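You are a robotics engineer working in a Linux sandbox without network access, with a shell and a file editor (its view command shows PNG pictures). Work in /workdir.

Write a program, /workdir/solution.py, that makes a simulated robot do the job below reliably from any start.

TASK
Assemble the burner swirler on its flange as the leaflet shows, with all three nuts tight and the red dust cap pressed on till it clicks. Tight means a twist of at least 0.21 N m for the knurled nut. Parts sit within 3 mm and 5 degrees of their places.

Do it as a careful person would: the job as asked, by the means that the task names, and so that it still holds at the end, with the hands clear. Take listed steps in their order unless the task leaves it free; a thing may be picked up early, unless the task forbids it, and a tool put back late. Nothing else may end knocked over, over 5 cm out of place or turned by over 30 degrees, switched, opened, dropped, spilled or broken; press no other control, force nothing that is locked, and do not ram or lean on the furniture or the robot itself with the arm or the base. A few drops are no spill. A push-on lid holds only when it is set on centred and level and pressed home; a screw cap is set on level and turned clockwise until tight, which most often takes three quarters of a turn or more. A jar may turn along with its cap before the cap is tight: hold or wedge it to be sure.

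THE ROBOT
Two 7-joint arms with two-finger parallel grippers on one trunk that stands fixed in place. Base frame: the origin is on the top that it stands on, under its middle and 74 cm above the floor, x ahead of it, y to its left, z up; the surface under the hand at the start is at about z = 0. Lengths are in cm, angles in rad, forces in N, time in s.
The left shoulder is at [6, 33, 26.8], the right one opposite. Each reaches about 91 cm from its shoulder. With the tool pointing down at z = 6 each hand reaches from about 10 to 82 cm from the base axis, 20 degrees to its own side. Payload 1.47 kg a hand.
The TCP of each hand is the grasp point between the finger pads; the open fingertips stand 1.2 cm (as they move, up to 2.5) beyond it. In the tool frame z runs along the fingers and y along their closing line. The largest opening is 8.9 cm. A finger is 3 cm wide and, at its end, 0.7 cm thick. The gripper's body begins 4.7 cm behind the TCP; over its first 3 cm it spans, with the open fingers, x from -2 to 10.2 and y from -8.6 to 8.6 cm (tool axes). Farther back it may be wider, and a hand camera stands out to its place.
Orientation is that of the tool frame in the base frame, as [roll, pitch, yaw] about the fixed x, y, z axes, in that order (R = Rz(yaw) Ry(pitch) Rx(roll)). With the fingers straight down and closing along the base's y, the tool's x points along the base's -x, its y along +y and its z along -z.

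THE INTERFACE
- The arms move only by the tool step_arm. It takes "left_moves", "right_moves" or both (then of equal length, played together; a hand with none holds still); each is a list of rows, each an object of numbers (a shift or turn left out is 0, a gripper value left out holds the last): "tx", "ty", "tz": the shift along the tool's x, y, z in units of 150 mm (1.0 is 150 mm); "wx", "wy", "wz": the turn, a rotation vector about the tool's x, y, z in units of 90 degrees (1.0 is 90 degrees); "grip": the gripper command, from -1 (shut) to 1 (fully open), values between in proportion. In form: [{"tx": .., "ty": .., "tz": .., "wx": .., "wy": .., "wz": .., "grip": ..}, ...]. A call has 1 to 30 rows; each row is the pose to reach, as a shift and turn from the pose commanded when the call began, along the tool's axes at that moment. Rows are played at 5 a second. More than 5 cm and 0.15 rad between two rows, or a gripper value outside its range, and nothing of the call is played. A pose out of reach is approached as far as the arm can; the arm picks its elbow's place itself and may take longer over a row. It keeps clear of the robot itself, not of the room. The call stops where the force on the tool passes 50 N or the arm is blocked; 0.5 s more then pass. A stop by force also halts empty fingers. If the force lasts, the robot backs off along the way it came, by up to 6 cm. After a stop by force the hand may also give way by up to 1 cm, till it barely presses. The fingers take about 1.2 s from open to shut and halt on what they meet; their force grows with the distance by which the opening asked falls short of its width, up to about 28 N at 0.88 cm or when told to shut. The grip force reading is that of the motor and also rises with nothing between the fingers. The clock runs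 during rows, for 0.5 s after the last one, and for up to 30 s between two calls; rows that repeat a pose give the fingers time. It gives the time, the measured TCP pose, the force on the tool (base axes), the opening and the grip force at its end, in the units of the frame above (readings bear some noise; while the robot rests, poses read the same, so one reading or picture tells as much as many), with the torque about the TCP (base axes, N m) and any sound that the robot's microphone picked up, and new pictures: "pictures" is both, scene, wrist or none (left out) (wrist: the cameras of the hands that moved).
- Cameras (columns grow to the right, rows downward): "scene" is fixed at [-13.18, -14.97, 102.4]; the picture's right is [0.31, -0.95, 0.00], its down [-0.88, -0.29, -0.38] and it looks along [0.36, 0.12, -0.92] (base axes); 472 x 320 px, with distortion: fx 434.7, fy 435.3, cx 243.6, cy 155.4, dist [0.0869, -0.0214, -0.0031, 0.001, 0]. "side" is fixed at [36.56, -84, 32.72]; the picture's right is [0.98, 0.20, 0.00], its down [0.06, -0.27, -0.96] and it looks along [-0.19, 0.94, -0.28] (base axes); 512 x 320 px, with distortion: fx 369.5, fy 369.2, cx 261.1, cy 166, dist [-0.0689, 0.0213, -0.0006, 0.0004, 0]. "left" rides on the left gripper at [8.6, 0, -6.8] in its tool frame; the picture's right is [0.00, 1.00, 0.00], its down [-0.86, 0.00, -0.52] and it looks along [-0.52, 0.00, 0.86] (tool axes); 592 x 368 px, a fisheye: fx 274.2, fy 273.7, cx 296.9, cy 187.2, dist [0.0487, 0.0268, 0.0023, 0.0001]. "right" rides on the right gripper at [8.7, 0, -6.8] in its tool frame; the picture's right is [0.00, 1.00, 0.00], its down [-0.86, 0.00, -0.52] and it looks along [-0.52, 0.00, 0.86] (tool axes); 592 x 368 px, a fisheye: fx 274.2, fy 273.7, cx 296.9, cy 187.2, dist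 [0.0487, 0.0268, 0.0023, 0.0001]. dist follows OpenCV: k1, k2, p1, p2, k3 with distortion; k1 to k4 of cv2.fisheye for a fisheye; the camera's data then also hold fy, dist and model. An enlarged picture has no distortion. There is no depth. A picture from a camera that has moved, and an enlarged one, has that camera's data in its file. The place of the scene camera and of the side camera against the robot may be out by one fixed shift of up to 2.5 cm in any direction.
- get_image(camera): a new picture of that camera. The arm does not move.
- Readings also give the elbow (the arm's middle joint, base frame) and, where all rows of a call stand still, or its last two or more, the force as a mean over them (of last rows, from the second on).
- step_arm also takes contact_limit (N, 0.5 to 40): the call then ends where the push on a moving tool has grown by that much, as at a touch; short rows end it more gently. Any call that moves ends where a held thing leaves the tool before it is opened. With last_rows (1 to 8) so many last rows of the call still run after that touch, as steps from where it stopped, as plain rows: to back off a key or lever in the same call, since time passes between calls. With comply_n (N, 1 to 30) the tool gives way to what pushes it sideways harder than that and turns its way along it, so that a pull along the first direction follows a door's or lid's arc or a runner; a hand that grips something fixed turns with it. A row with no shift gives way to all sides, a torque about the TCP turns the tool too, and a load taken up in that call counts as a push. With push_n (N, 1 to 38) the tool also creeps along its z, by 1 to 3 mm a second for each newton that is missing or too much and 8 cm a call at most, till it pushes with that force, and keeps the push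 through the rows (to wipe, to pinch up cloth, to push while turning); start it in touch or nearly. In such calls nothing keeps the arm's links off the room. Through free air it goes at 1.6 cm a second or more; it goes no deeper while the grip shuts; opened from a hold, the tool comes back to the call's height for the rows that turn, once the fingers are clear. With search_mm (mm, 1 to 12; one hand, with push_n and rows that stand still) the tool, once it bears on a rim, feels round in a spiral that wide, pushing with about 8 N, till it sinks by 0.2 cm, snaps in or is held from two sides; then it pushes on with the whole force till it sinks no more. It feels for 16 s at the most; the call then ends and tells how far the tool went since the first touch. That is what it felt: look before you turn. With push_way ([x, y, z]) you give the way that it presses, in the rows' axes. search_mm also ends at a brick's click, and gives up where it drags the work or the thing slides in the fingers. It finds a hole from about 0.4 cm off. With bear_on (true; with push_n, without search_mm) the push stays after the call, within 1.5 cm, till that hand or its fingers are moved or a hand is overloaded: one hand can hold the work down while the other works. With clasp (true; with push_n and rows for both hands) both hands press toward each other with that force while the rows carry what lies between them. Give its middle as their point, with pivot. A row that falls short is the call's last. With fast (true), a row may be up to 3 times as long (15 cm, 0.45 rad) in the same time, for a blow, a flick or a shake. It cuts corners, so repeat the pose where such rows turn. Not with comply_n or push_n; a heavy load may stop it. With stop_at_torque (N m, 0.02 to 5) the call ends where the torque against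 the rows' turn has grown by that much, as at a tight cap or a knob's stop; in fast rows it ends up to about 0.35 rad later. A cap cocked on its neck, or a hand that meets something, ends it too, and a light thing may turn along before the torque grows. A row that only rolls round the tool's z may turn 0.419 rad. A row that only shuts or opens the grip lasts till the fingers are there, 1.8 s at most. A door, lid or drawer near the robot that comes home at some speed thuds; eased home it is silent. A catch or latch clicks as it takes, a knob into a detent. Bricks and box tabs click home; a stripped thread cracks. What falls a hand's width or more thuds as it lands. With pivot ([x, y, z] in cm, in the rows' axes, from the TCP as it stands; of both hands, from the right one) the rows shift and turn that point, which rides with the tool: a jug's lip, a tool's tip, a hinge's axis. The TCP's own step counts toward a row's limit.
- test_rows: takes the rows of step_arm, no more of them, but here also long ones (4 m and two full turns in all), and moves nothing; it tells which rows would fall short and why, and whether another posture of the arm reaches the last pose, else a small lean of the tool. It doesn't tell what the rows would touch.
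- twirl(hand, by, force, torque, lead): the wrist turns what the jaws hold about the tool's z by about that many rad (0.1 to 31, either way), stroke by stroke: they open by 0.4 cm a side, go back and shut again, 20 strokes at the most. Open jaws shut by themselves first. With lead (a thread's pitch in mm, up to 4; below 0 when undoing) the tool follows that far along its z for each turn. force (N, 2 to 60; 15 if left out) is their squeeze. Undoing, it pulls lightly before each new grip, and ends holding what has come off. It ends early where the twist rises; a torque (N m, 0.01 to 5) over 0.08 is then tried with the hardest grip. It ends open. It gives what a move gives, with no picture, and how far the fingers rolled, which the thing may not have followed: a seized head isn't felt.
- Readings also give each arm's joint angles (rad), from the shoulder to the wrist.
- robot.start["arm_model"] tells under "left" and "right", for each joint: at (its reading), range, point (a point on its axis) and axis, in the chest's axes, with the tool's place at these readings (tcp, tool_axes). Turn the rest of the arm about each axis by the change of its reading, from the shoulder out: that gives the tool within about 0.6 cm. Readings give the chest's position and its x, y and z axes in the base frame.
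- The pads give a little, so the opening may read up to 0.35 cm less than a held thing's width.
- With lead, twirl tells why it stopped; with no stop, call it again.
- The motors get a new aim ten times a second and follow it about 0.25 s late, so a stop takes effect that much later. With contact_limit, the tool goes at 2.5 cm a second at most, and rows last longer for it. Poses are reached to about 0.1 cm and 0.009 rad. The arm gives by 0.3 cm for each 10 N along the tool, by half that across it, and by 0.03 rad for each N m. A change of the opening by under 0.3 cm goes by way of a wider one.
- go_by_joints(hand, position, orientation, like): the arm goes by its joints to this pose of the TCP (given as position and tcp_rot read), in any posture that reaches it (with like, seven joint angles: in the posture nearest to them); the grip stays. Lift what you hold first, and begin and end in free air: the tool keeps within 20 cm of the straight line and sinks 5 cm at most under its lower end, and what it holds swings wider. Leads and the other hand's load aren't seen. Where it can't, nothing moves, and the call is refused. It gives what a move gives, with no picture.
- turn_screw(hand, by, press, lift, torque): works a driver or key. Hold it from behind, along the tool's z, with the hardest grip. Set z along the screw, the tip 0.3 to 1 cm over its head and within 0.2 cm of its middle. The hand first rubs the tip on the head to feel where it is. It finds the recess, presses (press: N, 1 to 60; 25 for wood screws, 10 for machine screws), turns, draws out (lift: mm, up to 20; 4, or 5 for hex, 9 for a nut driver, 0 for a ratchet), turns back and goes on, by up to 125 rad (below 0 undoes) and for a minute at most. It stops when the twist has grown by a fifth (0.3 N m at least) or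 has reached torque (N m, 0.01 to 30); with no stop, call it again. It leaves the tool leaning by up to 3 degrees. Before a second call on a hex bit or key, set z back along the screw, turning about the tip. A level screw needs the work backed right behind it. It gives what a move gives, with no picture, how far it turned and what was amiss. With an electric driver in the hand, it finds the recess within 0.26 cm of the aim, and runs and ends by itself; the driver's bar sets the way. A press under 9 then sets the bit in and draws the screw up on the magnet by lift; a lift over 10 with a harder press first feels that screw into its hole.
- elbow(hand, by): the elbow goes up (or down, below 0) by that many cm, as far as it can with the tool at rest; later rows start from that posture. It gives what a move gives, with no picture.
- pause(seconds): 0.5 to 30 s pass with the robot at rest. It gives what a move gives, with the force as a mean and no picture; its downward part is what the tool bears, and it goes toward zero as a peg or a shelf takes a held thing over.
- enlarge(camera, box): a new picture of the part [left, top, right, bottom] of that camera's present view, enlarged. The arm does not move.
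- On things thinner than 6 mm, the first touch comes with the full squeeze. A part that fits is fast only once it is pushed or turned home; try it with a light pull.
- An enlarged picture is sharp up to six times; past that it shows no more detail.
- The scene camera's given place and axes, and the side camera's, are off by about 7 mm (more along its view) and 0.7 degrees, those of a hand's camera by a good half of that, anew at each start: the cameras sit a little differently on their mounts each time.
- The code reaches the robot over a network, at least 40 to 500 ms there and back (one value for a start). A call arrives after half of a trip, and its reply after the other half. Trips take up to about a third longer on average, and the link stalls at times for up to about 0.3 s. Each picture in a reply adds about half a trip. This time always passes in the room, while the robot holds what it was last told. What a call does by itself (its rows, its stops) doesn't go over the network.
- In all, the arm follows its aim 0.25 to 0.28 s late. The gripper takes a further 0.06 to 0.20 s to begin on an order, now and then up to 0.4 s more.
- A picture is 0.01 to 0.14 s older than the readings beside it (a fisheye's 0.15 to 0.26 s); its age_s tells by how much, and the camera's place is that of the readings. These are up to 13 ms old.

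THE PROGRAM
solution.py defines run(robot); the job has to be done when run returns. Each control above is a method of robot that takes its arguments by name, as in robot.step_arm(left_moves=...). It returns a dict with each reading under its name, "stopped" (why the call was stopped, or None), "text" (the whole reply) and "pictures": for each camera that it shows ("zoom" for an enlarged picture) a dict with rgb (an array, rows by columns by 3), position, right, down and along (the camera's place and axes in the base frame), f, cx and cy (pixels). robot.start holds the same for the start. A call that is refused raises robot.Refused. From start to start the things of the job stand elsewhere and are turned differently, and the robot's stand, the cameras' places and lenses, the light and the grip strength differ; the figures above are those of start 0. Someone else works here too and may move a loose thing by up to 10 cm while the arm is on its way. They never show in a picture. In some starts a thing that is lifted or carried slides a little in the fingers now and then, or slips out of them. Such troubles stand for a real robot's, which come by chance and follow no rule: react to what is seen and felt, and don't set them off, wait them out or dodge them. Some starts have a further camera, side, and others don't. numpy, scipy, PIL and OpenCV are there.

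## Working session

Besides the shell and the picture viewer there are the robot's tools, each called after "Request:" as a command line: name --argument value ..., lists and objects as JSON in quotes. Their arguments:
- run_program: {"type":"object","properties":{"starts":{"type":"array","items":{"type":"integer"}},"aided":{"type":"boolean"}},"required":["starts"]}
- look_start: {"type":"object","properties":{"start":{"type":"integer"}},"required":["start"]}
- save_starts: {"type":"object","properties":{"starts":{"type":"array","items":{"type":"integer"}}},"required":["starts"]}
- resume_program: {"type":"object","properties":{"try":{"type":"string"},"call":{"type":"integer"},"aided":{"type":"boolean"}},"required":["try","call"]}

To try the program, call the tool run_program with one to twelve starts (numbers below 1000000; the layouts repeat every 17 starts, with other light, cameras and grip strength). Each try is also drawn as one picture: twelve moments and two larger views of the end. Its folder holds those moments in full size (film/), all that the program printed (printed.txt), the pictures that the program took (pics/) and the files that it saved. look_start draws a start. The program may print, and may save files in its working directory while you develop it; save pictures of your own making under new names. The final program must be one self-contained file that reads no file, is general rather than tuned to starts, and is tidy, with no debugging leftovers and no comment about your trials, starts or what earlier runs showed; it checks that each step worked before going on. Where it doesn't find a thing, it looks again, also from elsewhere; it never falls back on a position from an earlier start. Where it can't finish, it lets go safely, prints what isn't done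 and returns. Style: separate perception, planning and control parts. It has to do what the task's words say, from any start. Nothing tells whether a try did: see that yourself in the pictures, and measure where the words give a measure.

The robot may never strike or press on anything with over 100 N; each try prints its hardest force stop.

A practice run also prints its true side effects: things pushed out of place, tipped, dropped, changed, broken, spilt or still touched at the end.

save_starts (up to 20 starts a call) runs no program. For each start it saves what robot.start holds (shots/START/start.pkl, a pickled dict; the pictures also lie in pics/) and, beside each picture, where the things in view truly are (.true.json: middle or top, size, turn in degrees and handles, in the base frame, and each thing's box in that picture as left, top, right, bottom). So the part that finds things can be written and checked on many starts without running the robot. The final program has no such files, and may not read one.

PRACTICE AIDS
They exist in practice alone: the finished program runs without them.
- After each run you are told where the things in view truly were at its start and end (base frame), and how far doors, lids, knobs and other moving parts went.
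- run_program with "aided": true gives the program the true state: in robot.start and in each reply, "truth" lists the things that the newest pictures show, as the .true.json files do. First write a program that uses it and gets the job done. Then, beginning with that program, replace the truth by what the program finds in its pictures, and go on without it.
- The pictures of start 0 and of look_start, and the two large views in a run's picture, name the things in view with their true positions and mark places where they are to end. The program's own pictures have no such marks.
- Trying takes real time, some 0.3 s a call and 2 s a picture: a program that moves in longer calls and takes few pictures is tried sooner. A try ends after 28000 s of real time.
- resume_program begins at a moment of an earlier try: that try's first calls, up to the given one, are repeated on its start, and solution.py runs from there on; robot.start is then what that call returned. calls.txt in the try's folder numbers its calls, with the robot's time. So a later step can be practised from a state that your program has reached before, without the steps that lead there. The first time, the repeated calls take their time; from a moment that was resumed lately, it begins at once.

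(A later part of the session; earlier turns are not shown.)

```bash
cd /workdir; cat src/00_head.py src/10_models.py
```

```text
"""Assembles the burner swirler on its flange.

Lengths are in cm, angles in rad, poses are 4x4 matrices in the base frame.
The parts of the file: geometry, models, perception, planning, control, the job.
"""
from dataclasses import dataclass, field

import cv2
import numpy as np
from scipy import ndimage
from scipy.sparse.csgraph import dijkstra
from scipy.spatial.transform import Rotation

HANDS = ("left", "right")
PI = np.pi
UP = np.array([0.0, 0.0, 1.0])


class Failed(Exception):
    """A step did not work; the message says what was seen or felt."""


class NoWay(Failed):
    """An arm cannot get to where it is wanted."""


class Missing(Failed):
    """A thing is not where it was last seen."""

    def __init__(self, thing):
        super().__init__(f"the {thing.kind.name} is not where it was")
        self.thing = thing


class Askew(Failed):
    """A part that was let go does not sit in its place."""

    def __init__(self, thing):
        super().__init__(f"the {thing.kind.name} does not sit in its place")
        self.thing = thing


class Dropped(Failed):
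    """A part has left the fingers; T is where it was then."""

    def __init__(self, kind, T):
        super().__init__(f"the {kind.name} has left the fingers")
        self.kind, self.T = kind, T


# ======================================================================
# Geometry
# ======================================================================

def wrap(angle):
    return (angle + PI) % (2 * PI) - PI


def unit(v):
    return v / (np.linalg.norm(v, axis=-1, keepdims=True) + 1e-12)


def about(axis, angle):
    """Rotation matrices about axis 0, 1 or 2, for one angle or an array of them."""
    angle = np.asarray(angle, float)
    i, j = (axis + 1) % 3, (axis + 2) % 3
    R = np.zeros(angle.shape + (3, 3))
    R[..., axis, axis] = 1
    R[..., i, i] = R[..., j, j] = np.cos(angle)
    R[..., j, i] = np.sin(angle)
    R[..., i, j] = -np.sin(angle)
    return R


def pose(position=(0, 0, 0), rotation=None):
    T = np.eye(4)
    T[:3, 3] = position
    if rotation is not None:
        T[:3, :3] = rotation
    return T


def standing(x, y, z=0.0, yaw=0.0):
    return pose((x, y, z), about(2, yaw))


def twist(v):
    """The pose for a shift v[:3] and a rotation vector v[3:]."""
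    return pose(v[:3], cv2.Rodrigues(np.array(v[3:6], float))[0])


def inverse(T):
    return pose(-T[:3, :3].T @ T[:3, 3], T[:3, :3].T)


def apply(T, points):
    return np.asarray(points, float) @ T[:3, :3].T + T[:3, 3]


def moved(T, shift):
    return pose(T[:3, 3] + shift, T[:3, :3])


def raised(T, height):
    return moved(T, height * UP)


def yaw_of(T):
    return np.arctan2(T[1, 0], T[0, 0])


def lean_of(T):
    """The angle between a pose's z axis and the vertical."""
    return np.arccos(np.clip(T[2, 2], -1, 1))


def apart(A, B):
    """The level distance between two poses."""
    return np.linalg.norm(A[:2, 3] - B[:2, 3])


def polar(radius, angle, z=0.0):
    angle = np.asarray(angle, float)
    return np.stack([radius * np.cos(angle), radius * np.sin(angle), z + 0 * angle], -1)


def pointing_down(heading, tilt=0.0):
    """Tool axes with the camera's side toward heading; a tilt above 0 lifts that side."""
    return about(2, heading) @ np.diag([1.0, -1.0, -1.0]) @ about(1, tilt)


# ======================================================================
# Models: the parts as the leaflet shows them, and the robot's body
# ======================================================================

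@dataclass
class Shape:
    """Points on a thing's edges with their directions, and the solids that fill it."""
    points: np.ndarray = field(default_factory=lambda: np.zeros((0, 3)))
    tangents: np.ndarray = field(default_factory=lambda: np.zeros((0, 3)))
    drums: list = field(default_factory=list)    # (pose of the middle, radius, half height)
    blocks: list = field(default_factory=list)   # (pose of the middle, half sizes)

    def __add__(self, other):
        return Shape(np.vstack([self.points, other.points]), np.vstack([self.tangents, other.tangents]),
                     self.drums + other.drums, self.blocks + other.blocks)

    def at(self, T):
        return Shape(apply(T, self.points), self.tangents @ T[:3, :3].T,
                     [(T @ M, r, h) for M, r, h in self.drums], [(T @ M, s) for M, s in self.blocks])

    def solids(self):
        return Shape(drums=self.drums, blocks=self.blocks)

    def distance(self, points):
        """How far each point is from the solids; below 0 inside."""
        best = np.full(points.shape[:-1], 99.0)
        gaps = [np.abs(apply(inverse(M), points)) - half for M, half in self.blocks]
        for M, radius, half in self.drums:
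            p = apply(inverse(M), points)
            gaps.append(np.stack([np.hypot(p[..., 0], p[..., 1]) - radius, np.abs(p[..., 2]) - half], -1))
        for gap in gaps:
            best = np.minimum(best, np.linalg.norm(np.maximum(gap, 0), axis=-1) + np.minimum(gap.max(-1), 0))
        return best

    def hides(self, points, eye, skin=0.02):
        """Whether a solid lies between each point and the eye."""
        hidden = np.zeros(len(points), bool)
        solids = [(M, half - skin, 0) for M, half in self.blocks]
        solids += [(M, np.array([r, r, h]) - skin, r - skin) for M, r, h in self.drums]
        for M, half, radius in solids:
            p = apply(inverse(M), points)
            ray = apply(inverse(M), eye) - p + 1e-9
            a, b = (-half - p) / ray, (half - p) / ray
            enter, leave = np.minimum(a, b).max(1), np.maximum(a, b).min(1)
            if radius:
                square = (ray[:, :2] ** 2).sum(1)
                middle = -(p[:, :2] * ray[:, :2]).sum(1) / square
                chord = np.sqrt(np.maximum(middle ** 2 - ((p[:, :2] ** 2).sum(1) - radius ** 2) / square, 0))
                enter, leave = np.maximum(enter, middle - chord), np.minimum(leave, middle + chord)
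            hidden |= (leave > enter) & (leave > 0) & (enter < 1)
        return hidden


def circle(radius, z, count=40):
    angles = np.arange(count) * 2 * PI / count
    return Shape(polar(radius, angles, z), polar(1, angles + PI / 2))


def line(a, b, spacing=0.3):
    a, b = np.array(a, float), np.array(b, float)
    count = max(3, int(np.linalg.norm(b - a) / spacing))
    return Shape(a + (b - a) * (np.arange(count)[:, None] + 0.5) / count, np.tile(unit(b - a), (count, 1)))


def oblong(length, width, z, spacing=0.3):
    corners = [(sx * length / 2, sy * width / 2, z) for sx, sy in ((1, 1), (-1, 1), (-1, -1), (1, -1))]
    return sum((line(corners[i - 1], corners[i], spacing) for i in range(4)), Shape())


def drum(radius, bottom, top):
    return Shape(drums=[(standing(0, 0, (bottom + top) / 2), radius, (top - bottom) / 2)])


def block(length, width, bottom, top):
    return Shape(blocks=[(standing(0, 0, (bottom + top) / 2), np.array([length, width, top - bottom]) / 2)])


def board(foot, ridge, height, width):
    """A thin board that leans from x = foot on the table to x = ridge."""
    T = pose((foot, 0, 0), about(1, np.arctan2(ridge - foot, height)))
    return block(0.4, width, 0, np.hypot(ridge - foot, height)).at(T)


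def copies(shape, places):
    return sum((shape.at(T) for T in places), Shape())


@dataclass(eq=False)
class Kind:
    name: str
    shape: Shape
    radius: float           # of its outline on the table
    height: float
    width: float = 0.0      # between the pads
    tips: float = 0.0       # the fingertips' height over its foot when it is held
    play: float = 1.6       # how much wider than that the fingers open round it
    entry: float = 0.0      # how far over its place on the flange it starts to go in or on
    period: float = 0.0     # the turn that leaves it looking the same; 0 if it is round
    oblong: tuple = None    # the sides of its outline on the table, unless that is round
    hole: float = 0.0       # the radius within which the table shows through it
    colour: str = None      # tells the small parts apart

    def footprint(self, points):
        """How far points of the table are from where it stands; below 0 under it."""
        if self.oblong:
            return (np.abs(points[..., :2]) - np.array(self.oblong) / 2).max(-1)
        radius = np.linalg.norm(points[..., :2], axis=-1)
        return np.where(radius < self.hole, 0.1, radius - self.radius)


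def around(radius, first, count, z, turn=0.0):
    angles = np.radians(first) + np.arange(count) * 2 * PI / count
    return [standing(*polar(radius, a, z), a + np.radians(turn)) for a in angles]


SLOTS = around(5.2, 20, 9, 1.0, turn=40)
STUDS = around(8.0, 90, 3, 0.0)
POCKETS = [standing(x, 3.6 * (i - (n - 1) / 2), 1.2) for x, n in ((2.7, 5), (-2.7, 4)) for i in range(n)]

STUD = circle(0.3, 7.0, 16) + circle(0.6, 4.88, 20) + drum(0.4, 4.88, 6.85) + drum(0.6, 1.0, 4.88)
PIN = circle(0.655, 2.0, 24) + circle(0.78, 1.78, 24) + drum(0.78, 1.0, 1.78)
SLOT = oblong(3.85, 1.17, 0.62, 0.5) + oblong(3.38, 0.68, 0.48, 0.5)
FLANGE = Kind("flange", circle(9.31, 1.0, 120) + drum(9.3, 0, 0.98) + PIN + copies(STUD, STUDS) + copies(SLOT, SLOTS),
              radius=9.4, height=7.0, period=2 * PI / 3)
RACK = Kind("vane holder", oblong(11, 17.5, 1.2, 0.6) + block(11, 17.5, 0, 1.2) + copies(block(3.8, 1.1, 0, 0.8), POCKETS),
            radius=10.3, height=5.2, period=2 * PI, oblong=(11, 17.5))
VANE_END = (line((1.53, -0.17, 4), (1.53, 0.17, 4), 0.04) + line((1.6, -0.17, 3.92), (1.6, 0.17, 3.92), 0.08)
            + line((1.57, -0.17, 0), (1.57, 0.17, 0), 0.03)
            + line((-1.5, 0.24, 4), (1.5, 0.24, 4), 0.4) + line((-1.5, 0.25, 0), (1.5, 0.25, 0), 0.4)
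            + line((1.58, 0.24, 0.2), (1.58, 0.24, 3.8), 0.4) + line((1.58, -0.24, 0.2), (1.58, -0.24, 3.8), 0.4))
VANE = Kind("vane", VANE_END + VANE_END.at(standing(0, 0, 0, PI)) + block(3.08, 0.48, 0, 4.0),
            radius=1.6, height=4.0, width=0.5, tips=2.0, play=1.0, entry=0.6, period=PI)
CONE = Kind("hub cone", circle(1.7, 0) + circle(1.7, 1.65) + circle(1.3, 3.12) + circle(0.85, 3.12)
            + drum(1.7, 0, 1.65) + drum(1.45, 1.65, 2.5) + drum(1.3, 2.5, 3.12),
            radius=1.7, height=3.2, width=3.4, tips=0.3, play=1.0, entry=1.0, colour="grey")
NOZZLE = Kind("nozzle", circle(0.65, 0, 24) + circle(1.0, 1.2) + circle(1.0, 2.35) + circle(0.3, 3.2, 16)
              + circle(0.13, 3.2, 12) + drum(0.65, 0, 1.2) + drum(1.0, 1.2, 2.35) + drum(0.5, 2.35, 2.9),
              radius=1.0, height=3.2, width=2.0, tips=1.4, play=1.2, entry=1.15, colour="brass")
LUG = circle(1.3, 0.6, 24) + circle(0.48, 0.6, 20) + drum(1.3, 0, 0.6)
COVER = Kind("cover", circle(7.1, 0.4, 90) + drum(7.1, 0, 0.4) + circle(2.17, 3.95) + circle(1.8, 3.95)
             + drum(2.17, 0.4, 3.95) + copies(LUG, STUDS),
             radius=7.1, height=3.95, width=4.34, tips=1.2, entry=2.0, period=2 * PI / 3, hole=2.2)
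NUT = Kind("nut", circle(1.36, 0.55) + circle(1.36, 1.6) + circle(0.46, 1.6, 24)
           + drum(0.85, 0, 0.55) + drum(1.36, 0.55, 1.6),
           radius=1.36, height=1.6, width=2.72, tips=0.45, entry=0.55, colour="black")
RING = Kind("copper ring", circle(2.78, 0, 48) + circle(2.78, 0.9, 48) + circle(2.3, 0.9, 48) + drum(2.78, 0, 0.9),
            radius=2.78, height=0.9, width=5.56, tips=0.2, entry=3.5, hole=2.2, colour="copper")
CAP = Kind("dust cap", circle(2.58, 0, 48) + circle(2.56, 1.52, 48) + drum(2.56, 0, 1.52),
           radius=2.58, height=1.62, width=5.16, tips=0.3, entry=1.1, colour="red")
LEAFLET = Kind("leaflet", board(-9.65, 4.5, 26.5, 42) + board(9.65, 4.5, 26.5, 42),
               radius=23.2, height=26.5, oblong=(19.3, 42))
ARM_FOOT = Kind("arm's foot", drum(6.0, 0, 32), radius=6.3, height=32)
POLE_FOOT = Kind("pole's foot", drum(5.0, 0, 13), radius=5.0, height=13)

# The leaflet's steps: each part with the places of its foot in the flange's frame.
STEPS = [(VANE, SLOTS), (CONE, [standing(0, 0, 1.0)]), (NOZZLE, [standing(0, 0, 3.0)]),
         (COVER, [standing(0, 0, 4.95)]), (NUT, [raised(T, 6.45) for T in STUDS]),
         (RING, [standing(0, 0, 5.4)]), (CAP, [standing(0, 0, 7.8)])]
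# What stands on the table at the start, and how many of each.
KIT = [(FLANGE, 1), (COVER, 1), (RACK, 1), (CAP, 1), (RING, 1), (NOZZLE, 1), (CONE, 1), (NUT, 3)]


@dataclass(eq=False)
class Thing:
    """Something in the room, and the parts (kind, place in its frame) that it carries."""
    kind: Kind
    T: np.ndarray
    carries: list = field(default_factory=list)

    def shape(self):
        """Vanes have play in the flange's slots, so their edges say little about where it is."""
        return sum(((kind.shape.solids() if (self.kind, kind) == (FLANGE, VANE) else kind.shape).at(place)
                    for kind, place in self.carries), self.kind.shape)

    def solid(self):
        return self.shape().at(self.T)


@dataclass(eq=False)
class Spot:
    """Where a part stands or is to stand: a place in a thing's frame. A loose part is its own thing."""
    thing: Thing
    place: np.ndarray = field(default_factory=pose)

    def pose(self):
        return self.thing.T @ self.place


@dataclass
class Room:
    """The table, what stands in the way on it and round it, and the things of the job."""
    table: np.ndarray = None          # the pose of a corner of its top
    size: np.ndarray = None
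    fixtures: Shape = field(default_factory=Shape)
    clutter: np.ndarray = None        # the distance to whatever else is on the table, on a 1 cm grid
    things: list = field(default_factory=list)

    CLUTTER_HEIGHT = 14.0

    def distance(self, points):
        """How far each point is from all that is not part of the job, less what that may be off by."""
        best = self.fixtures.distance(points)
        if self.clutter is not None:
            p = np.moveaxis(apply(inverse(self.table), points), -1, 0)
            gap = ndimage.map_coordinates(self.clutter, p[:2], order=1, mode="nearest")
            best = np.minimum(best, np.hypot(gap, np.maximum(p[2] - self.CLUTTER_HEIGHT, 0)))
        return best - 0.8

    def mapped(self):
        return self.table is not None

    def of_kind(self, kind):
        return [thing for thing in self.things if thing.kind is kind]

    def at(self, spot):
        """The thing of a spot, and what that stands on."""
        return [thing for thing in self.things
                if thing is spot.thing or thing.kind.footprint(apply(inverse(thing.T), spot.pose()[:3, 3])) < 1.2]

    def supply(self, kind):
        """The spots of the parts of a kind that are to be fitted next: one that stands on something else goes first."""
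        loose = [Spot(thing) for thing in self.of_kind(kind)]
        racked = [Spot(rack, place) for rack in self.of_kind(RACK) for held, place in rack.carries if held is kind]
        return [spot for spot in loose if len(self.at(spot)) > 1] or loose or racked

    def remove(self, spot):
        if spot.thing.kind in (RACK, FLANGE):
            spot.thing.carries = [entry for entry in spot.thing.carries if entry[1] is not spot.place]
        else:
            self.things.remove(spot.thing)


def fingertips(opening):
    """How far the fingertips stand beyond the TCP."""
    return np.sqrt(5.5 ** 2 - (0.49 * opening - 0.8145) ** 2) - 3.004


def finger_shape(opening):
    """The fingers as the hand's camera sees them, in the tool's frame."""
    tip, side = fingertips(opening), opening / 2
    finger = (block(3.2, 0.7, tip - 4.1, tip + 0.05).at(standing(0, side + 0.42))
              + block(1.8, 0.8, tip - 4.1, tip - 0.7).at(standing(0, side + 1.1))
              + block(3.6, 3.1, -9, tip - 4.0).at(standing(0, side + 1.65)))
    return finger + finger.at(standing(0, 0, 0, PI)) + block(4.4, 10, -14, -4.7)


def hand_balls(opening):
    """Balls (x, y, z, radius) in the tool's frame that cover the hand and its camera."""
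    tip, side = fingertips(opening), opening / 2
    finger = [(x, side + 0.35, tip - back, 0.42) for x in (-1.2, 0, 1.2) for back in (0.42, 2, 3.6)]
    finger += [(0, side + 0.7, tip - 1.5, 0.7), (0, side + 0.7, tip - 3, 0.7), (0, side + 1.2, tip - 5.7, 1.7),
               (0, 0.4 * opening + 3.2, -6, 2.0), (0, 0.2 * opening + 3.3, -8, 2.2), (0, 2.4, -7.2, 2.7),
               (-4.2, 1, -9, 2.1), (-4.2, 1, -11.5, 2.1), (0, 3.8, -16, 1.9)]
    return np.vstack([finger, np.array(finger) * [1, -1, 1, 1],
                      [(0, 0, -11, 4.6), (9.2, 0, -7.8, 2.4), (5.8, 0, -10, 1.5)]])


def pole_balls():
    """Balls that cover the camera pole between the arms."""
    mast = [(-0.29 * (z - 12), 0, z, 2.3) for z in np.arange(14, 84, 3.0)]
    foot = [(*polar(2.5, a)[:2], z, 2.7) for a in np.arange(8) * PI / 4 for z in (2, 6)]
    return np.array(mast + foot + [(x, 0, 11, 3.2 if x < -5 else 2.6) for x in np.arange(-8.5, 8, 2.6)])


class Arm:
    """Kinematics of one arm, and the balls that cover its links."""

    UPPER = np.array([5.25, 0, 29.3])
    FORE = np.array([7.75, 0, -34.25])
    WRIST = np.array([7.6, 0, -24.68])
    FLIP = np.diag([1.0, -1.0, -1.0])
    # link, middle in the right arm's link frame (the left arm mirrors it), radius
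    BALLS = [
        (2, (0, 0, 0), 5.6), (2, (0, 6.8, 0), 5.2), (2, (0, 7.0, 6), 4.6), (2, (0, 4.0, 11), 5.2),
        (2, (0, 0, 14.5), 5.0), (3, (0, 0, 20), 4.9), (3, (2.5, 0, 25), 5.2), (3, (5.25, 0, 29.3), 5.3),
        (3, (5.25, -4, 29.3), 5.0),
        (4, (0, -6.3, 0), 4.8), (4, (4.0, -6.0, -5), 4.6), (4, (7.75, -3.5, -10), 4.8), (4, (7.75, 0, -14), 4.6),
        (5, (0, 0, 16), 4.3), (5, (0, -3.5, 11.5), 4.0), (5, (0, -6.5, 6), 3.6), (5, (0, -5.5, 0), 4.4),
        (6, (0, 0, 0), 5.2), (6, (4, 0, 0), 4.8), (6, (7.6, 0, 0.5), 4.6), (6, (7.6, 0, -4), 4.4),
        (6, (7.6, 0, -8), 4.4), (6, (7.6, 0, -12), 4.4),
    ]

    def __init__(self, model, chest):
        self.shoulder = np.array(chest, float) + model["point"][0]
        self.signs = np.array([np.sign(model["axis"][0][2]), 1] * 4)[:7]
        self.limits = np.array(model["range"]) + [0.1, -0.1]
        self.links = np.array([ball[0] for ball in self.BALLS])
        self.radii = np.array([ball[2] for ball in self.BALLS])
        column = [(0, 0, z, 5.2) for z in (5, 9, 13, 17, 21)] + [(-7.5, 0, 3, 2.8)]
        column += [(*polar(5.3, a)[:2], 0.3, 1.2) for a in np.arange(14) * PI / 7]
        self.column = np.array(column) + [*self.shoulder[:2], 0, 0]
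        self.core = np.vstack([self.column, [*self.shoulder, 7.0], [*self.shoulder + 9 * UP, 6.0]])

    def frames(self, q):
        """The axes and the origin of links 2 to 7 for joint angles of shape (n, 7)."""
        q = np.atleast_2d(q) * self.signs
        R2 = about(2, q[:, 0]) @ about(1, q[:, 1])
        R3 = R2 @ about(2, q[:, 2])
        R4 = R3 @ about(1, q[:, 3] - PI)
        R5 = R4 @ about(2, -q[:, 4])
        R6 = R5 @ about(1, q[:, 5])
        shoulder = np.tile(self.shoulder, (len(q), 1))
        elbow = shoulder + R3 @ self.UPPER
        wrist = elbow + R4 @ self.FORE
        tool = R6 @ about(2, -q[:, 6]) @ self.FLIP
        return {2: (R2, shoulder), 3: (R3, shoulder), 4: (R4, elbow), 5: (R5, wrist),
                6: (R6, wrist), 7: (tool, wrist + R6 @ self.WRIST)}

    def upright(self, azimuth, lean, bend, roll):
        """The posture with the arm in one vertical plane and the tool pointing down."""
        return np.array([azimuth * self.signs[0], lean, 0, bend, 0, PI - bend - lean, roll])

    def tool(self, q):
        R, p = self.frames(q)[7]
        return pose(p[0], R[0])

    def balls(self, frames):
        return np.stack([frames[link][1] + frames[link][0] @ (np.array(middle) * [1, self.signs[0], 1])
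                         for link, middle, _ in self.BALLS], 1)

    def postures(self, T, rolls):
        """Two elbow-up postures that reach T for each angle of the last joint; nan where there is none."""
        rolls = np.asarray(rolls, float) * self.signs[6]
        R6 = T[:3, :3] @ self.FLIP @ about(2, rolls)
        reach = T[:3, 3] - R6 @ self.WRIST - self.shoulder
        a, b = np.linalg.norm(self.UPPER), np.linalg.norm(self.FORE)
        with np.errstate(invalid="ignore", divide="ignore"):
            bend = np.arccos(((reach ** 2).sum(1) - a * a - b * b) / (2 * a * b))
            knee = bend + np.arctan2(*self.UPPER[::2]) - np.arctan2(*self.FORE[::2])
            flat = self.UPPER + about(1, knee) @ self.FORE
            slope = np.arctan2(flat[:, 0], flat[:, 2])[:, None]
            e1, hinge = unit(reach), R6[:, :, 1]
            along = (hinge * e1).sum(1, keepdims=True)
            across = hinge - along * e1
            c = -along / np.tan(knee[:, None] - slope) / np.linalg.norm(across, axis=1, keepdims=True)
            side = np.cross(e1, unit(across)) * np.sqrt(1 - c * c)
            e2 = c * unit(across) - side * np.sign(side[:, 2:])
            x3 = np.sin(slope) * e1 + np.cos(slope) * e2
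            z3 = np.cos(slope) * e1 - np.sin(slope) * e2
            R3 = np.stack([x3, np.cross(z3, x3), z3], -1)
            M = (R3 @ about(1, knee)).transpose(0, 2, 1) @ R6
            outer = [knee + PI, np.arctan2(M[:, 0, 1], M[:, 1, 1]), np.arctan2(-M[:, 2, 0], M[:, 2, 2]), rolls]
            q = np.vstack([np.stack([np.arctan2(s * z3[:, 1], s * z3[:, 0]), s * np.arccos(z3[:, 2]),
                                     np.arctan2(s * R3[:, 2, 1], -s * R3[:, 2, 0])] + outer, 1)
                           for s in (1, -1)]) * self.signs
            q[~((q > self.limits[:, 0]) & (q < self.limits[:, 1])).all(1)] = np.nan
        return q
```

```bash
cd /workdir; cat src/20_perception.py src/25_survey.py
```

```text
# ======================================================================
# Perception, close up: a thing's pose from its edges
# ======================================================================

class Camera:
    """A hand's camera: its lens, and its pose in the tool's frame."""

    def __init__(self, picture, tool):
        axes = np.stack([picture["right"], picture["down"], picture["along"]], 1)
        self.mount = inverse(tool) @ pose(picture["position"], Rotation.from_matrix(axes).as_matrix())
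        self.lens = Lens(picture)
        self.blue = None    # how blue the table looks to it


class Lens:
    def __init__(self, picture):
        self.focal = np.array([picture["f"], picture.get("fy", picture["f"])], float)
        self.middle = np.array([picture["cx"], picture["cy"]], float)
        self.size = np.array(picture["rgb"].shape[1::-1])
        self.fisheye = picture["dist"] if picture.get("model") == "fisheye" else None

    def project(self, points):
        """The pixels of points in the camera's frame."""
        flat, depth = points[..., :2], points[..., 2:]
        if self.fisheye is None:
            return self.middle + self.focal * flat / np.maximum(depth, 1e-3)
        angle = np.arctan2(np.linalg.norm(flat, axis=-1, keepdims=True), depth)
        bent = angle * np.polyval([*self.fisheye[::-1], 1], angle ** 2)
        return self.middle + self.focal * unit(flat) * bent

    def shows(self, points, border=3):
        pixels = self.project(points)
        return (((pixels > border) & (pixels < self.size - 1 - border)).all(-1)
                & (points[..., 2] > 0.37 * np.linalg.norm(points, axis=-1)))


class View:
    """A picture from a hand's camera, the state of that hand, and balls that cover the robot."""

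    def __init__(self, picture, camera, tool, opening, robot=None):
        self.camera, self.tool, self.opening, self.robot = camera, tool, opening, robot
        self.lens = Lens(picture)
        self.rgb = np.asarray(picture["rgb"], np.float32)
        self.pixels_per_mrad = self.lens.focal[0] / 1000
        self.smoothed = {}

    def eye(self):
        return self.tool @ self.camera.mount

    def pixels(self, points):
        return self.lens.project(apply(inverse(self.eye()), points))

    def shows(self, points):
        return self.lens.shows(apply(inverse(self.eye()), points))

    def tones(self, blur):
        """The picture smoothed by blur pixels, on a scale that does justice to dark things."""
        if blur not in self.smoothed:
            self.smoothed[blur] = np.sqrt(cv2.GaussianBlur(self.rgb, (0, 0), blur) + 8)
        return self.smoothed[blur]

    def colours(self, points):
        return sample(self.rgb, self.pixels(points))


def sample(image, pixels):
    flat = np.clip(pixels.reshape(-1, 2), -9, 9999).astype(np.float32)
    padded = np.vstack([flat, np.zeros((-len(flat) % 1024, 2), np.float32)]).reshape(-1, 1024, 2)
    values = cv2.remap(image, padded, None, cv2.INTER_LINEAR, borderMode=cv2.BORDER_REPLICATE)
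    return values.reshape(-1, *image.shape[2:])[:len(flat)].reshape(pixels.shape[:-1] + image.shape[2:])


class Outline:
    """The edges of a shape that a view shows when the shape is near the pose T."""

    def __init__(self, view, shape, T, screens=None, focus=None):
        """screens: solids that may hide it; focus: the point in its frame round which edges count most."""
        world, eye = apply(T, shape.points), view.eye()[:3, 3]
        solids = shape.at(T) + finger_shape(view.opening).at(view.tool) + (screens or Shape())
        seen = view.shows(world)
        seen[seen] = ~solids.hides(world[seen], eye)
        self.view, self.points, self.tangents = view, shape.points[seen], shape.tangents[seen]
        self.weights = np.ones(len(self.points))
        if focus is not None:
            self.weights = 0.1 + 1 / (1 + (np.linalg.norm(self.points - focus, axis=1) / 3) ** 4)

    def project(self, to_camera):
        """Pixels and normals of the edge points, for one pose in the camera's frame or a stack of them."""
        R, p = np.swapaxes(to_camera[..., :3, :3], -1, -2), to_camera[..., None, :3, 3]
        pixels = self.view.lens.project(self.points @ R + p)
        along = unit(self.view.lens.project((self.points + 0.02 * self.tangents) @ R + p) - pixels)
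        return pixels, along[..., ::-1] * [-1, 1]

    def scores(self, poses, tolerance):
        """How well the picture's edges run along the outline at each of poses, give or take tolerance cm."""
        view = self.view
        to_camera = inverse(view.eye()) @ poses
        pixels_per_cm = view.lens.focal[0] / np.linalg.norm(to_camera[:, :3, 3].mean(0))
        blur = round(max(0.7, 0.6 * tolerance * pixels_per_cm), 1)
        dy, dx = np.gradient(view.tones(blur) * blur, axis=(0, 1))
        xx, yy, xy = (dx * dx).sum(2), (dy * dy).sum(2), (dx * dy).sum(2)
        energy = np.sqrt(xx + yy) + 1e-6
        grain = np.dstack([xx - yy, 2 * xy]) / (energy * (energy + 0.25))[..., None]
        scores = []
        for chunk in np.array_split(to_camera, 1 + len(poses) // 400):
            pixels, n = self.project(chunk)
            g = sample(grain, pixels)
            agree = g[..., 0] * (n[..., 0] ** 2 - n[..., 1] ** 2) + g[..., 1] * 2 * n[..., 0] * n[..., 1]
            scores.append(agree @ self.weights / (self.weights.sum() + 1e-9))
        return np.concatenate(scores)

    def edges(self, to_camera, reach):
        """The strongest edge within reach mrad of each point: its pixel, the normal, whether there is one."""
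        pixels, normals = self.project(to_camera)
        reach = max(2.0, reach * self.view.pixels_per_mrad)
        steps = np.arange(-reach - 1, reach + 1.01, 0.5)
        tones = sample(self.view.tones(1.0), pixels[:, None] + normals[:, None] * steps[:, None])
        slope = np.linalg.norm(tones[:, 2:] - tones[:, :-2], axis=2)
        before, here, after = slope[:, :-2], slope[:, 1:-1], slope[:, 2:]
        merit = np.sqrt(here) * (here >= before) * (here >= after) * np.exp(-0.8 * (steps[2:-2] / reach) ** 2)
        rows, best = np.arange(len(pixels)), merit.argmax(1)
        a, b, c = before[rows, best], here[rows, best], after[rows, best]
        offset = steps[2:-2][best] + 0.25 * (a - c) / np.minimum(a - 2 * b + c, -1e-6)
        return pixels + normals * offset[:, None], normals, (merit.max(1) > 0) & (b > 0.1)


def align(outlines, to_camera, spread, reaches, start=0.0):
    """The numbers x, each about 0 give or take its spread, that lay the outlines on their pictures' edges.

    to_camera(x, outline) is the outline's pose in its camera's frame.
    Returns x, and for each outline which of its points then lie on an edge."""
    spread = np.array(spread, float)
    x = np.zeros(len(spread)) + start
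    weights = np.concatenate([outline.weights for outline in outlines])
    for reach in reaches:
        edges = [outline.edges(to_camera(x, outline), reach) for outline in outlines]
        found = np.concatenate([edge[2] for edge in edges])

        def misses(y):
            return np.concatenate([
                ((o.view.lens.project(apply(to_camera(y, o), o.points)) - pixels) * normals).sum(1) / o.view.pixels_per_mrad
                for o, (pixels, normals, _) in zip(outlines, edges)])

        slopes = np.stack([misses(x + d) - misses(x) for d in np.diag(spread * 1e-3)], 1) * 1e3
        for _ in range(4):
            miss = misses(x)
            trust = 0.1 * weights * found / (1 + (miss / max(1.0, reach / 4)) ** 2)
            x -= spread * np.linalg.solve(slopes.T @ (trust[:, None] * slopes) + np.eye(len(x)),
                                          slopes.T @ (trust * miss) + x / spread)
    hits = np.split(found & (np.abs(misses(x)) < 3.5), np.cumsum([len(o.points) for o in outlines])[:-1])
    return x, hits


def span(reach, step):
    count = int(np.ceil(reach / step))
    return np.arange(-count, count + 1) * step


def locate(view, shape, T, reach, turn=0.0, screens=None, focus=None):
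    """The pose of an upright shape within reach cm and turn rad of T, and the share of its edges that were seen."""
    size = np.linalg.norm(shape.points[:, :2], axis=1).max()
    turns = turn > 0
    while True:
        outline = Outline(view, shape, T, screens, focus)
        if len(outline.points) < 12:
            return T, 0.0
        if reach < 0.15:
            break
        step = min(0.3, max(0.08, reach / 6))
        poses = np.array([moved(T, (dx, dy, 0)) @ standing(0, 0, 0, yaw) for dx in span(reach, step)
                          for dy in span(reach, step) for yaw in span(turn, 1.5 * step / size)])
        T = poses[outline.scores(poses, step).argmax()]
        reach, turn = 1.2 * step, min(turn, 1.8 * step / size)

    def placed(x):
        return moved(T, (x[0], x[1], 0)) @ standing(0, 0, 0, x[2] * turns)

    to_camera = inverse(view.eye())
    x, (hits,) = align([outline], lambda x, _: to_camera @ placed(x), (0.3, 0.3, 0.05), (12, 8, 5, 4))
    return placed(x), np.average(hits, weights=outline.weights)


def locate_freely(view, shape, T, heights, play, screens=None):
    """Like locate, for a part whose height may be off T's by anything within heights.

    It is expected to have shifted level by about play cm, and to have tipped by half as many rad."""
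    across = view.tool[:3, 1]
    pivot = standing(*apply(T, shape.points).mean(0), np.arctan2(-across[0], across[1]))
    spread = np.array([play, play, 0.5, play / 2, play / 2, 0.02])

    def placed(x):
        return pivot @ twist(x) @ inverse(pivot) @ T

    grid = np.array([(dx, 0, dz, 0, pitch, 0) for dx in span(0.4, 0.1) for dz in np.arange(*heights, 0.1)
                     for pitch in span(0.3, 0.05)])
    scores = Outline(view, shape, T, screens).scores(np.array([placed(x) for x in grid]), 0.1)
    merits = scores / max(scores.max(), 0.01) - 0.02 * np.linalg.norm(grid / spread, axis=1)
    to_camera, fits = inverse(view.eye()), []
    for start in (np.zeros(6), *grid[np.argsort(-merits)[:4]]):
        x, (hits,) = align([Outline(view, shape, placed(start), screens)], lambda x, _: to_camera @ placed(x),
                           spread, (12, 8, 5, 4), start)
        fits.append((hits.mean() - 0.03 * np.linalg.norm(x / spread), placed(x), hits.mean()))
    return max(fits, key=lambda fit: fit[0])[1:]


def calibrate(camera, views, shape, T):
    """Corrects the camera's mount from views of one shape; returns that shape's pose and the share of edges seen."""
    for reaches in ((40, 25, 16, 10), (10, 7, 5, 4, 4)):
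        outlines, mount = [Outline(view, shape, T) for view in views], camera.mount

        def placed(x):
            return moved(T, (x[6], x[7], 0)) @ standing(0, 0, 0, x[8])

        x, hits = align(outlines, lambda x, o: inverse(o.view.tool @ mount @ twist(x[:6])) @ placed(x),
                        [0.5] * 3 + [0.01] * 3 + [1, 1, 0.05], reaches)
        camera.mount, T = mount @ twist(x[:6]), placed(x)
    return T, np.concatenate(hits).mean()


# ======================================================================
# Perception, from above: the table, what stands in the way, and where the parts are
# ======================================================================

ENOUGH_DETAIL = 5.0     # pixels per cm


def blueness(rgb):
    return (rgb[..., 2] - rgb[..., 0]) / (rgb[..., 2] + rgb[..., 0] + 20)


def table_blueness(views):
    """The table's top is the bluest large area in a camera's pictures."""
    bins = np.arange(-0.3, 0.6, 0.005)
    counts = np.histogram([blueness(view.rgb) for view in views], bins)[0]
    shares = ndimage.gaussian_filter1d(counts / counts.sum(), 2)
    return bins[np.nonzero((shares == ndimage.maximum_filter1d(shares, 7)) & (shares > 0.01))[0][-1]]


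def local_mean(values, mask, blur):
    small = np.dstack([values * mask[..., None], mask])
    small = cv2.resize(small, None, fx=0.25, fy=0.25, interpolation=cv2.INTER_AREA)
    small = cv2.GaussianBlur(small, (0, 0), blur / 4) + 0.01 * cv2.GaussianBlur(small, (0, 0), blur) + 1e-6
    return cv2.resize(small[..., :-1] / small[..., -1:], mask.shape[::-1])


def colour_masks(view):
    """Where a wide picture shows bare table and each colour of the parts, judged against the table nearby."""
    rgb = cv2.GaussianBlur(view.rgb, (0, 0), 0.7) + 2
    bare = np.abs(blueness(rgb) - view.camera.blue) < 0.06
    for blur in (40, 16):
        relative = rgb / local_mean(rgb, bare.astype(np.float32), blur)
        light = relative.mean(2)
        bare &= light > 0.68
    warmth = np.log(relative[..., 0] / relative[..., 2]) - 0.36     # 0 for grey
    yellow = np.log(relative[..., 1] / relative[..., 2]) - 0.16
    warm, plain = warmth > 0.25, ~bare & (warmth < 0.25) & (warmth > -0.28)
    pale = np.clip((light - 0.4) / 0.25, 0, 1)
    return {"bare": bare, "red": warm & (yellow < 0.15 * warmth), "brass": warm & (yellow > 0.53 * warmth),
            "copper": warm & (yellow > 0.12 * warmth) & (yellow < 0.58 * warmth),
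            "grey": plain * pale, "black": plain * np.clip((0.8 - light) / 0.25, 0, 1)}


def unscreened(view):
    """Where the picture does not show the robot itself."""
    mask = np.ones(view.rgb.shape[:2], np.uint8)
    middles = apply(inverse(view.eye()), view.robot[:, :3])
    for middle, pixel, radius in zip(middles, view.lens.project(middles), view.robot[:, 3]):
        distance = np.linalg.norm(middle)
        if middle[2] > 0.25 * distance and distance > radius + 2:
            size = view.lens.focal[0] * np.arcsin(min(1.0, (radius + 8 / distance) / distance))
            cv2.circle(mask, tuple(pixel.astype(int)), int(size), 0, -1)
    return mask > 0


def detail_at(points, eye, lens, screens):
    """How many pixels come to a cm of the table at each point; 0 where it is hidden or seen too flatly."""
    ray = eye - points
    distance = np.linalg.norm(ray, axis=-1)
    steep = np.maximum(ray[..., 2] / distance, 0)
    hidden = screens.hides(points.reshape(-1, 3), eye).reshape(steep.shape)
    return lens.focal[0] * np.sqrt(steep) / distance * (steep > 0.42) * ~hidden


class TopView:
    """A level area as some wide views show it together. T is the pose of its corner."""

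    def __init__(self, views, T, size, cell, screens=None):
        self.views, self.T, self.cell, self.screens = views, T, cell, screens or Shape()
        self.shape = tuple(4 * int(np.ceil(length / cell / 4)) for length in size)
        self.cells = self.place(np.moveaxis(np.indices(self.shape), 0, -1))
        self.masks = [{"free": unscreened(view), **colour_masks(view)} for view in views]
        bare, self.details = self.layers("bare", 0.0)
        self.detail = self.details.max(0)
        self.bare = (bare * (self.details > 0.4 * self.detail)).max(0)

    def place(self, index, z=0.0):
        index = np.asarray(index, float)
        return apply(self.T, np.concatenate([self.cell * index, np.full(index.shape[:-1] + (1,), z)], -1))

    def layers(self, colour, z):
        """Each view's mask of a colour laid on the level z, and that view's detail there."""
        coarse = self.place(4 * np.moveaxis(np.indices(np.array(self.shape) // 4), 0, -1) + 1.5, z)
        layers = []
        for view, masks in zip(self.views, self.masks):
            detail = detail_at(coarse, view.eye()[:3, 3], view.lens, self.screens)
            fine = cv2.resize(np.dstack([view.pixels(coarse), detail]).astype(np.float32), self.shape[::-1])
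            image = np.dstack([masks[colour], masks["free"]]).astype(np.float32)
            laid = cv2.remap(image, fine[..., :2].copy(), None, cv2.INTER_LINEAR)
            layers.append((laid[..., 0], fine[..., 2] * (laid[..., 1] > 0.99)))
        return np.moveaxis(np.array(layers), 1, 0)

    def table(self):
        """The pose of a corner of the table's top, and its size."""
        bare = cv2.morphologyEx((self.bare > 0.5).astype(np.uint8), cv2.MORPH_OPEN, np.ones((5, 5)))
        _, labels, stats, _ = cv2.connectedComponentsWithStats(bare)
        cells = self.cells[labels == 1 + stats[1:, cv2.CC_STAT_AREA].argmax()]
        middle, size, degrees = cv2.minAreaRect(cells[:, :2].astype(np.float32))
        return standing(*middle, 0, np.radians(degrees)) @ standing(-size[0] / 2, -size[1] / 2), np.array(size)

    def match(self, kind):
        """At each cell: how well a kind's footprint is covered, has its colour and is ringed by bare table; at which yaw."""
        def mean(image, mask):
            return cv2.filter2D(image, -1, (mask / mask.sum()).astype(np.float32), borderType=cv2.BORDER_CONSTANT)

        steps = span(kind.radius + 2, self.cell)
        points = np.stack(np.meshgrid(steps, steps, [0.0], indexing="ij"), -1)[:, :, 0]
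        best, best_yaw = np.zeros(self.shape, np.float32), np.zeros(self.shape)
        for yaw in np.arange(0, PI, 0.7 / kind.radius) if kind.oblong else [0.0]:
            gap = kind.footprint(points @ about(2, yaw))
            covered, ringed = mean(1 - self.bare, gap < 0), mean(self.bare, (gap > 0.6) & (gap < 1.4))
            score = covered ** 4 * ringed
            if kind.colour:
                shares, details = self.layers(kind.colour, 0.55 * kind.height)
                share = (shares * details ** 4).sum(0) / ((details ** 4).sum(0) + 1e-6)
                score = mean(share, gap < 0) ** 2 * np.minimum(2.5 * covered, 1) * np.clip(2.5 * ringed - 1.3, 0, 1)
            best_yaw[score > best] = yaw
            best = np.maximum(best, score)
        return best, best_yaw

    def find(self, kind, count, known=()):
        """Up to count things of a kind, other than those known. Small ones are not sought at large, unknown ones."""
        score, yaw = self.match(kind)
        if kind.colour:
            score[self.clutter(known) < kind.radius + 2.5] = 0
        found = []
        while len(found) < count:
            for thing in [*known, *found]:
                score[thing.kind.footprint(apply(inverse(thing.T), self.cells)) < 0.5 * min(kind.radius, 3)] = 0
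                score[np.linalg.norm(self.cells - thing.T[:3, 3], axis=-1) < thing.kind.hole + 1] = 0
                if thing.kind is COVER and thing in known:
                    score[thing.solid().distance(self.cells) < 0.5] = 0
            index = np.unravel_index(score.argmax(), self.shape)
            if score[index] < (0.15 if kind.colour else 0.35):
                break
            found.append(Thing(kind, standing(*self.place(index), yaw_of(self.T) + yaw[index])))
        return found

    def best_view(self, thing):
        near = np.linalg.norm(self.cells - thing.T[:3, 3], axis=-1) < thing.kind.radius
        return self.views[self.details[:, near].mean(1).argmax()]

    def orient(self, thing):
        """Finds how a thing that is not round is turned; of turns that look alike, the least is taken."""
        kind, view = thing.kind, self.best_view(thing)
        starts, turn = ((0, PI), 0.12) if kind.oblong else ((0,), kind.period / 2)
        thing.T = max((locate(view, thing.shape(), thing.T @ standing(0, 0, 0, yaw), 1.2, turn) for yaw in starts),
                      key=lambda fit: fit[1])[0]

    def wanting(self, screens):
        """Points of the table, 3 cm apart, that no view shows well enough, and how much detail they lack."""
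        step = int(3 / self.cell)
        points, detail = self.cells[::step, ::step], self.detail[::step, ::step]
        wanted = (detail < ENOUGH_DETAIL) & (screens.distance(points) > 1.5)
        return points[wanted], ENOUGH_DETAIL - detail[wanted]

    def clutter(self, known):
        """At each cell, the distance to the large covered areas that the known things do not account for."""
        covered = (self.bare < 0.5) & (self.detail > 0)
        for thing in known:
            covered &= thing.kind.footprint(apply(inverse(thing.T), self.cells)) > 1.5
        square = np.ones((int(7 / self.cell) | 1,) * 2)
        covered = cv2.morphologyEx(covered.astype(np.uint8), cv2.MORPH_OPEN, square)
        return np.minimum(cv2.distanceTransform(1 - covered, cv2.DIST_L2, 5), 99 / self.cell) * self.cell


def surroundings(table, size):
    """Walls along the table's edges ahead of the robot and to its left; something low some way beyond the others."""
    solids, middle = Shape(), table @ standing(*size / 2)
    for quarter in range(4):
        edge = middle @ standing(0, 0, 0, quarter * PI / 2) @ standing(size[quarter % 2] / 2, 0)
        away, height = (0, 200) if abs(wrap(yaw_of(edge) - PI / 5)) < PI / 2 else (12, 15)
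        solids += block(100, 400, -50, height).at(edge @ standing(50 + away, 0))
    return solids


def map_room(views, feet, wanted, known=()):
    """The room as wide views show it, with up to so many more things of each wanted kind; and its top view.

    feet: where the robot itself stands on the table."""
    table, size = TopView(views, standing(-45, -85), (160, 200), 0.6).table()
    leaflets = TopView(views, table, size, 0.6).find(LEAFLET, 1)
    for leaflet in leaflets:
        leaflet.T = leaflet.T @ standing(0, 0, 0, PI * (leaflet.T[:2, 0] @ leaflet.T[:2, 3] < 0))
    screens = sum((leaflet.solid() for leaflet in leaflets), Shape())
    top = TopView(views, table, size, 0.3, screens)
    things = list(known)
    for kind, count in wanted:
        things += top.find(kind, count, things + leaflets + feet)
    clutter = ndimage.zoom(top.clutter(things + leaflets + feet), top.cell, order=1)
    return Room(table, size, surroundings(table, size) + screens, clutter, things), top
```

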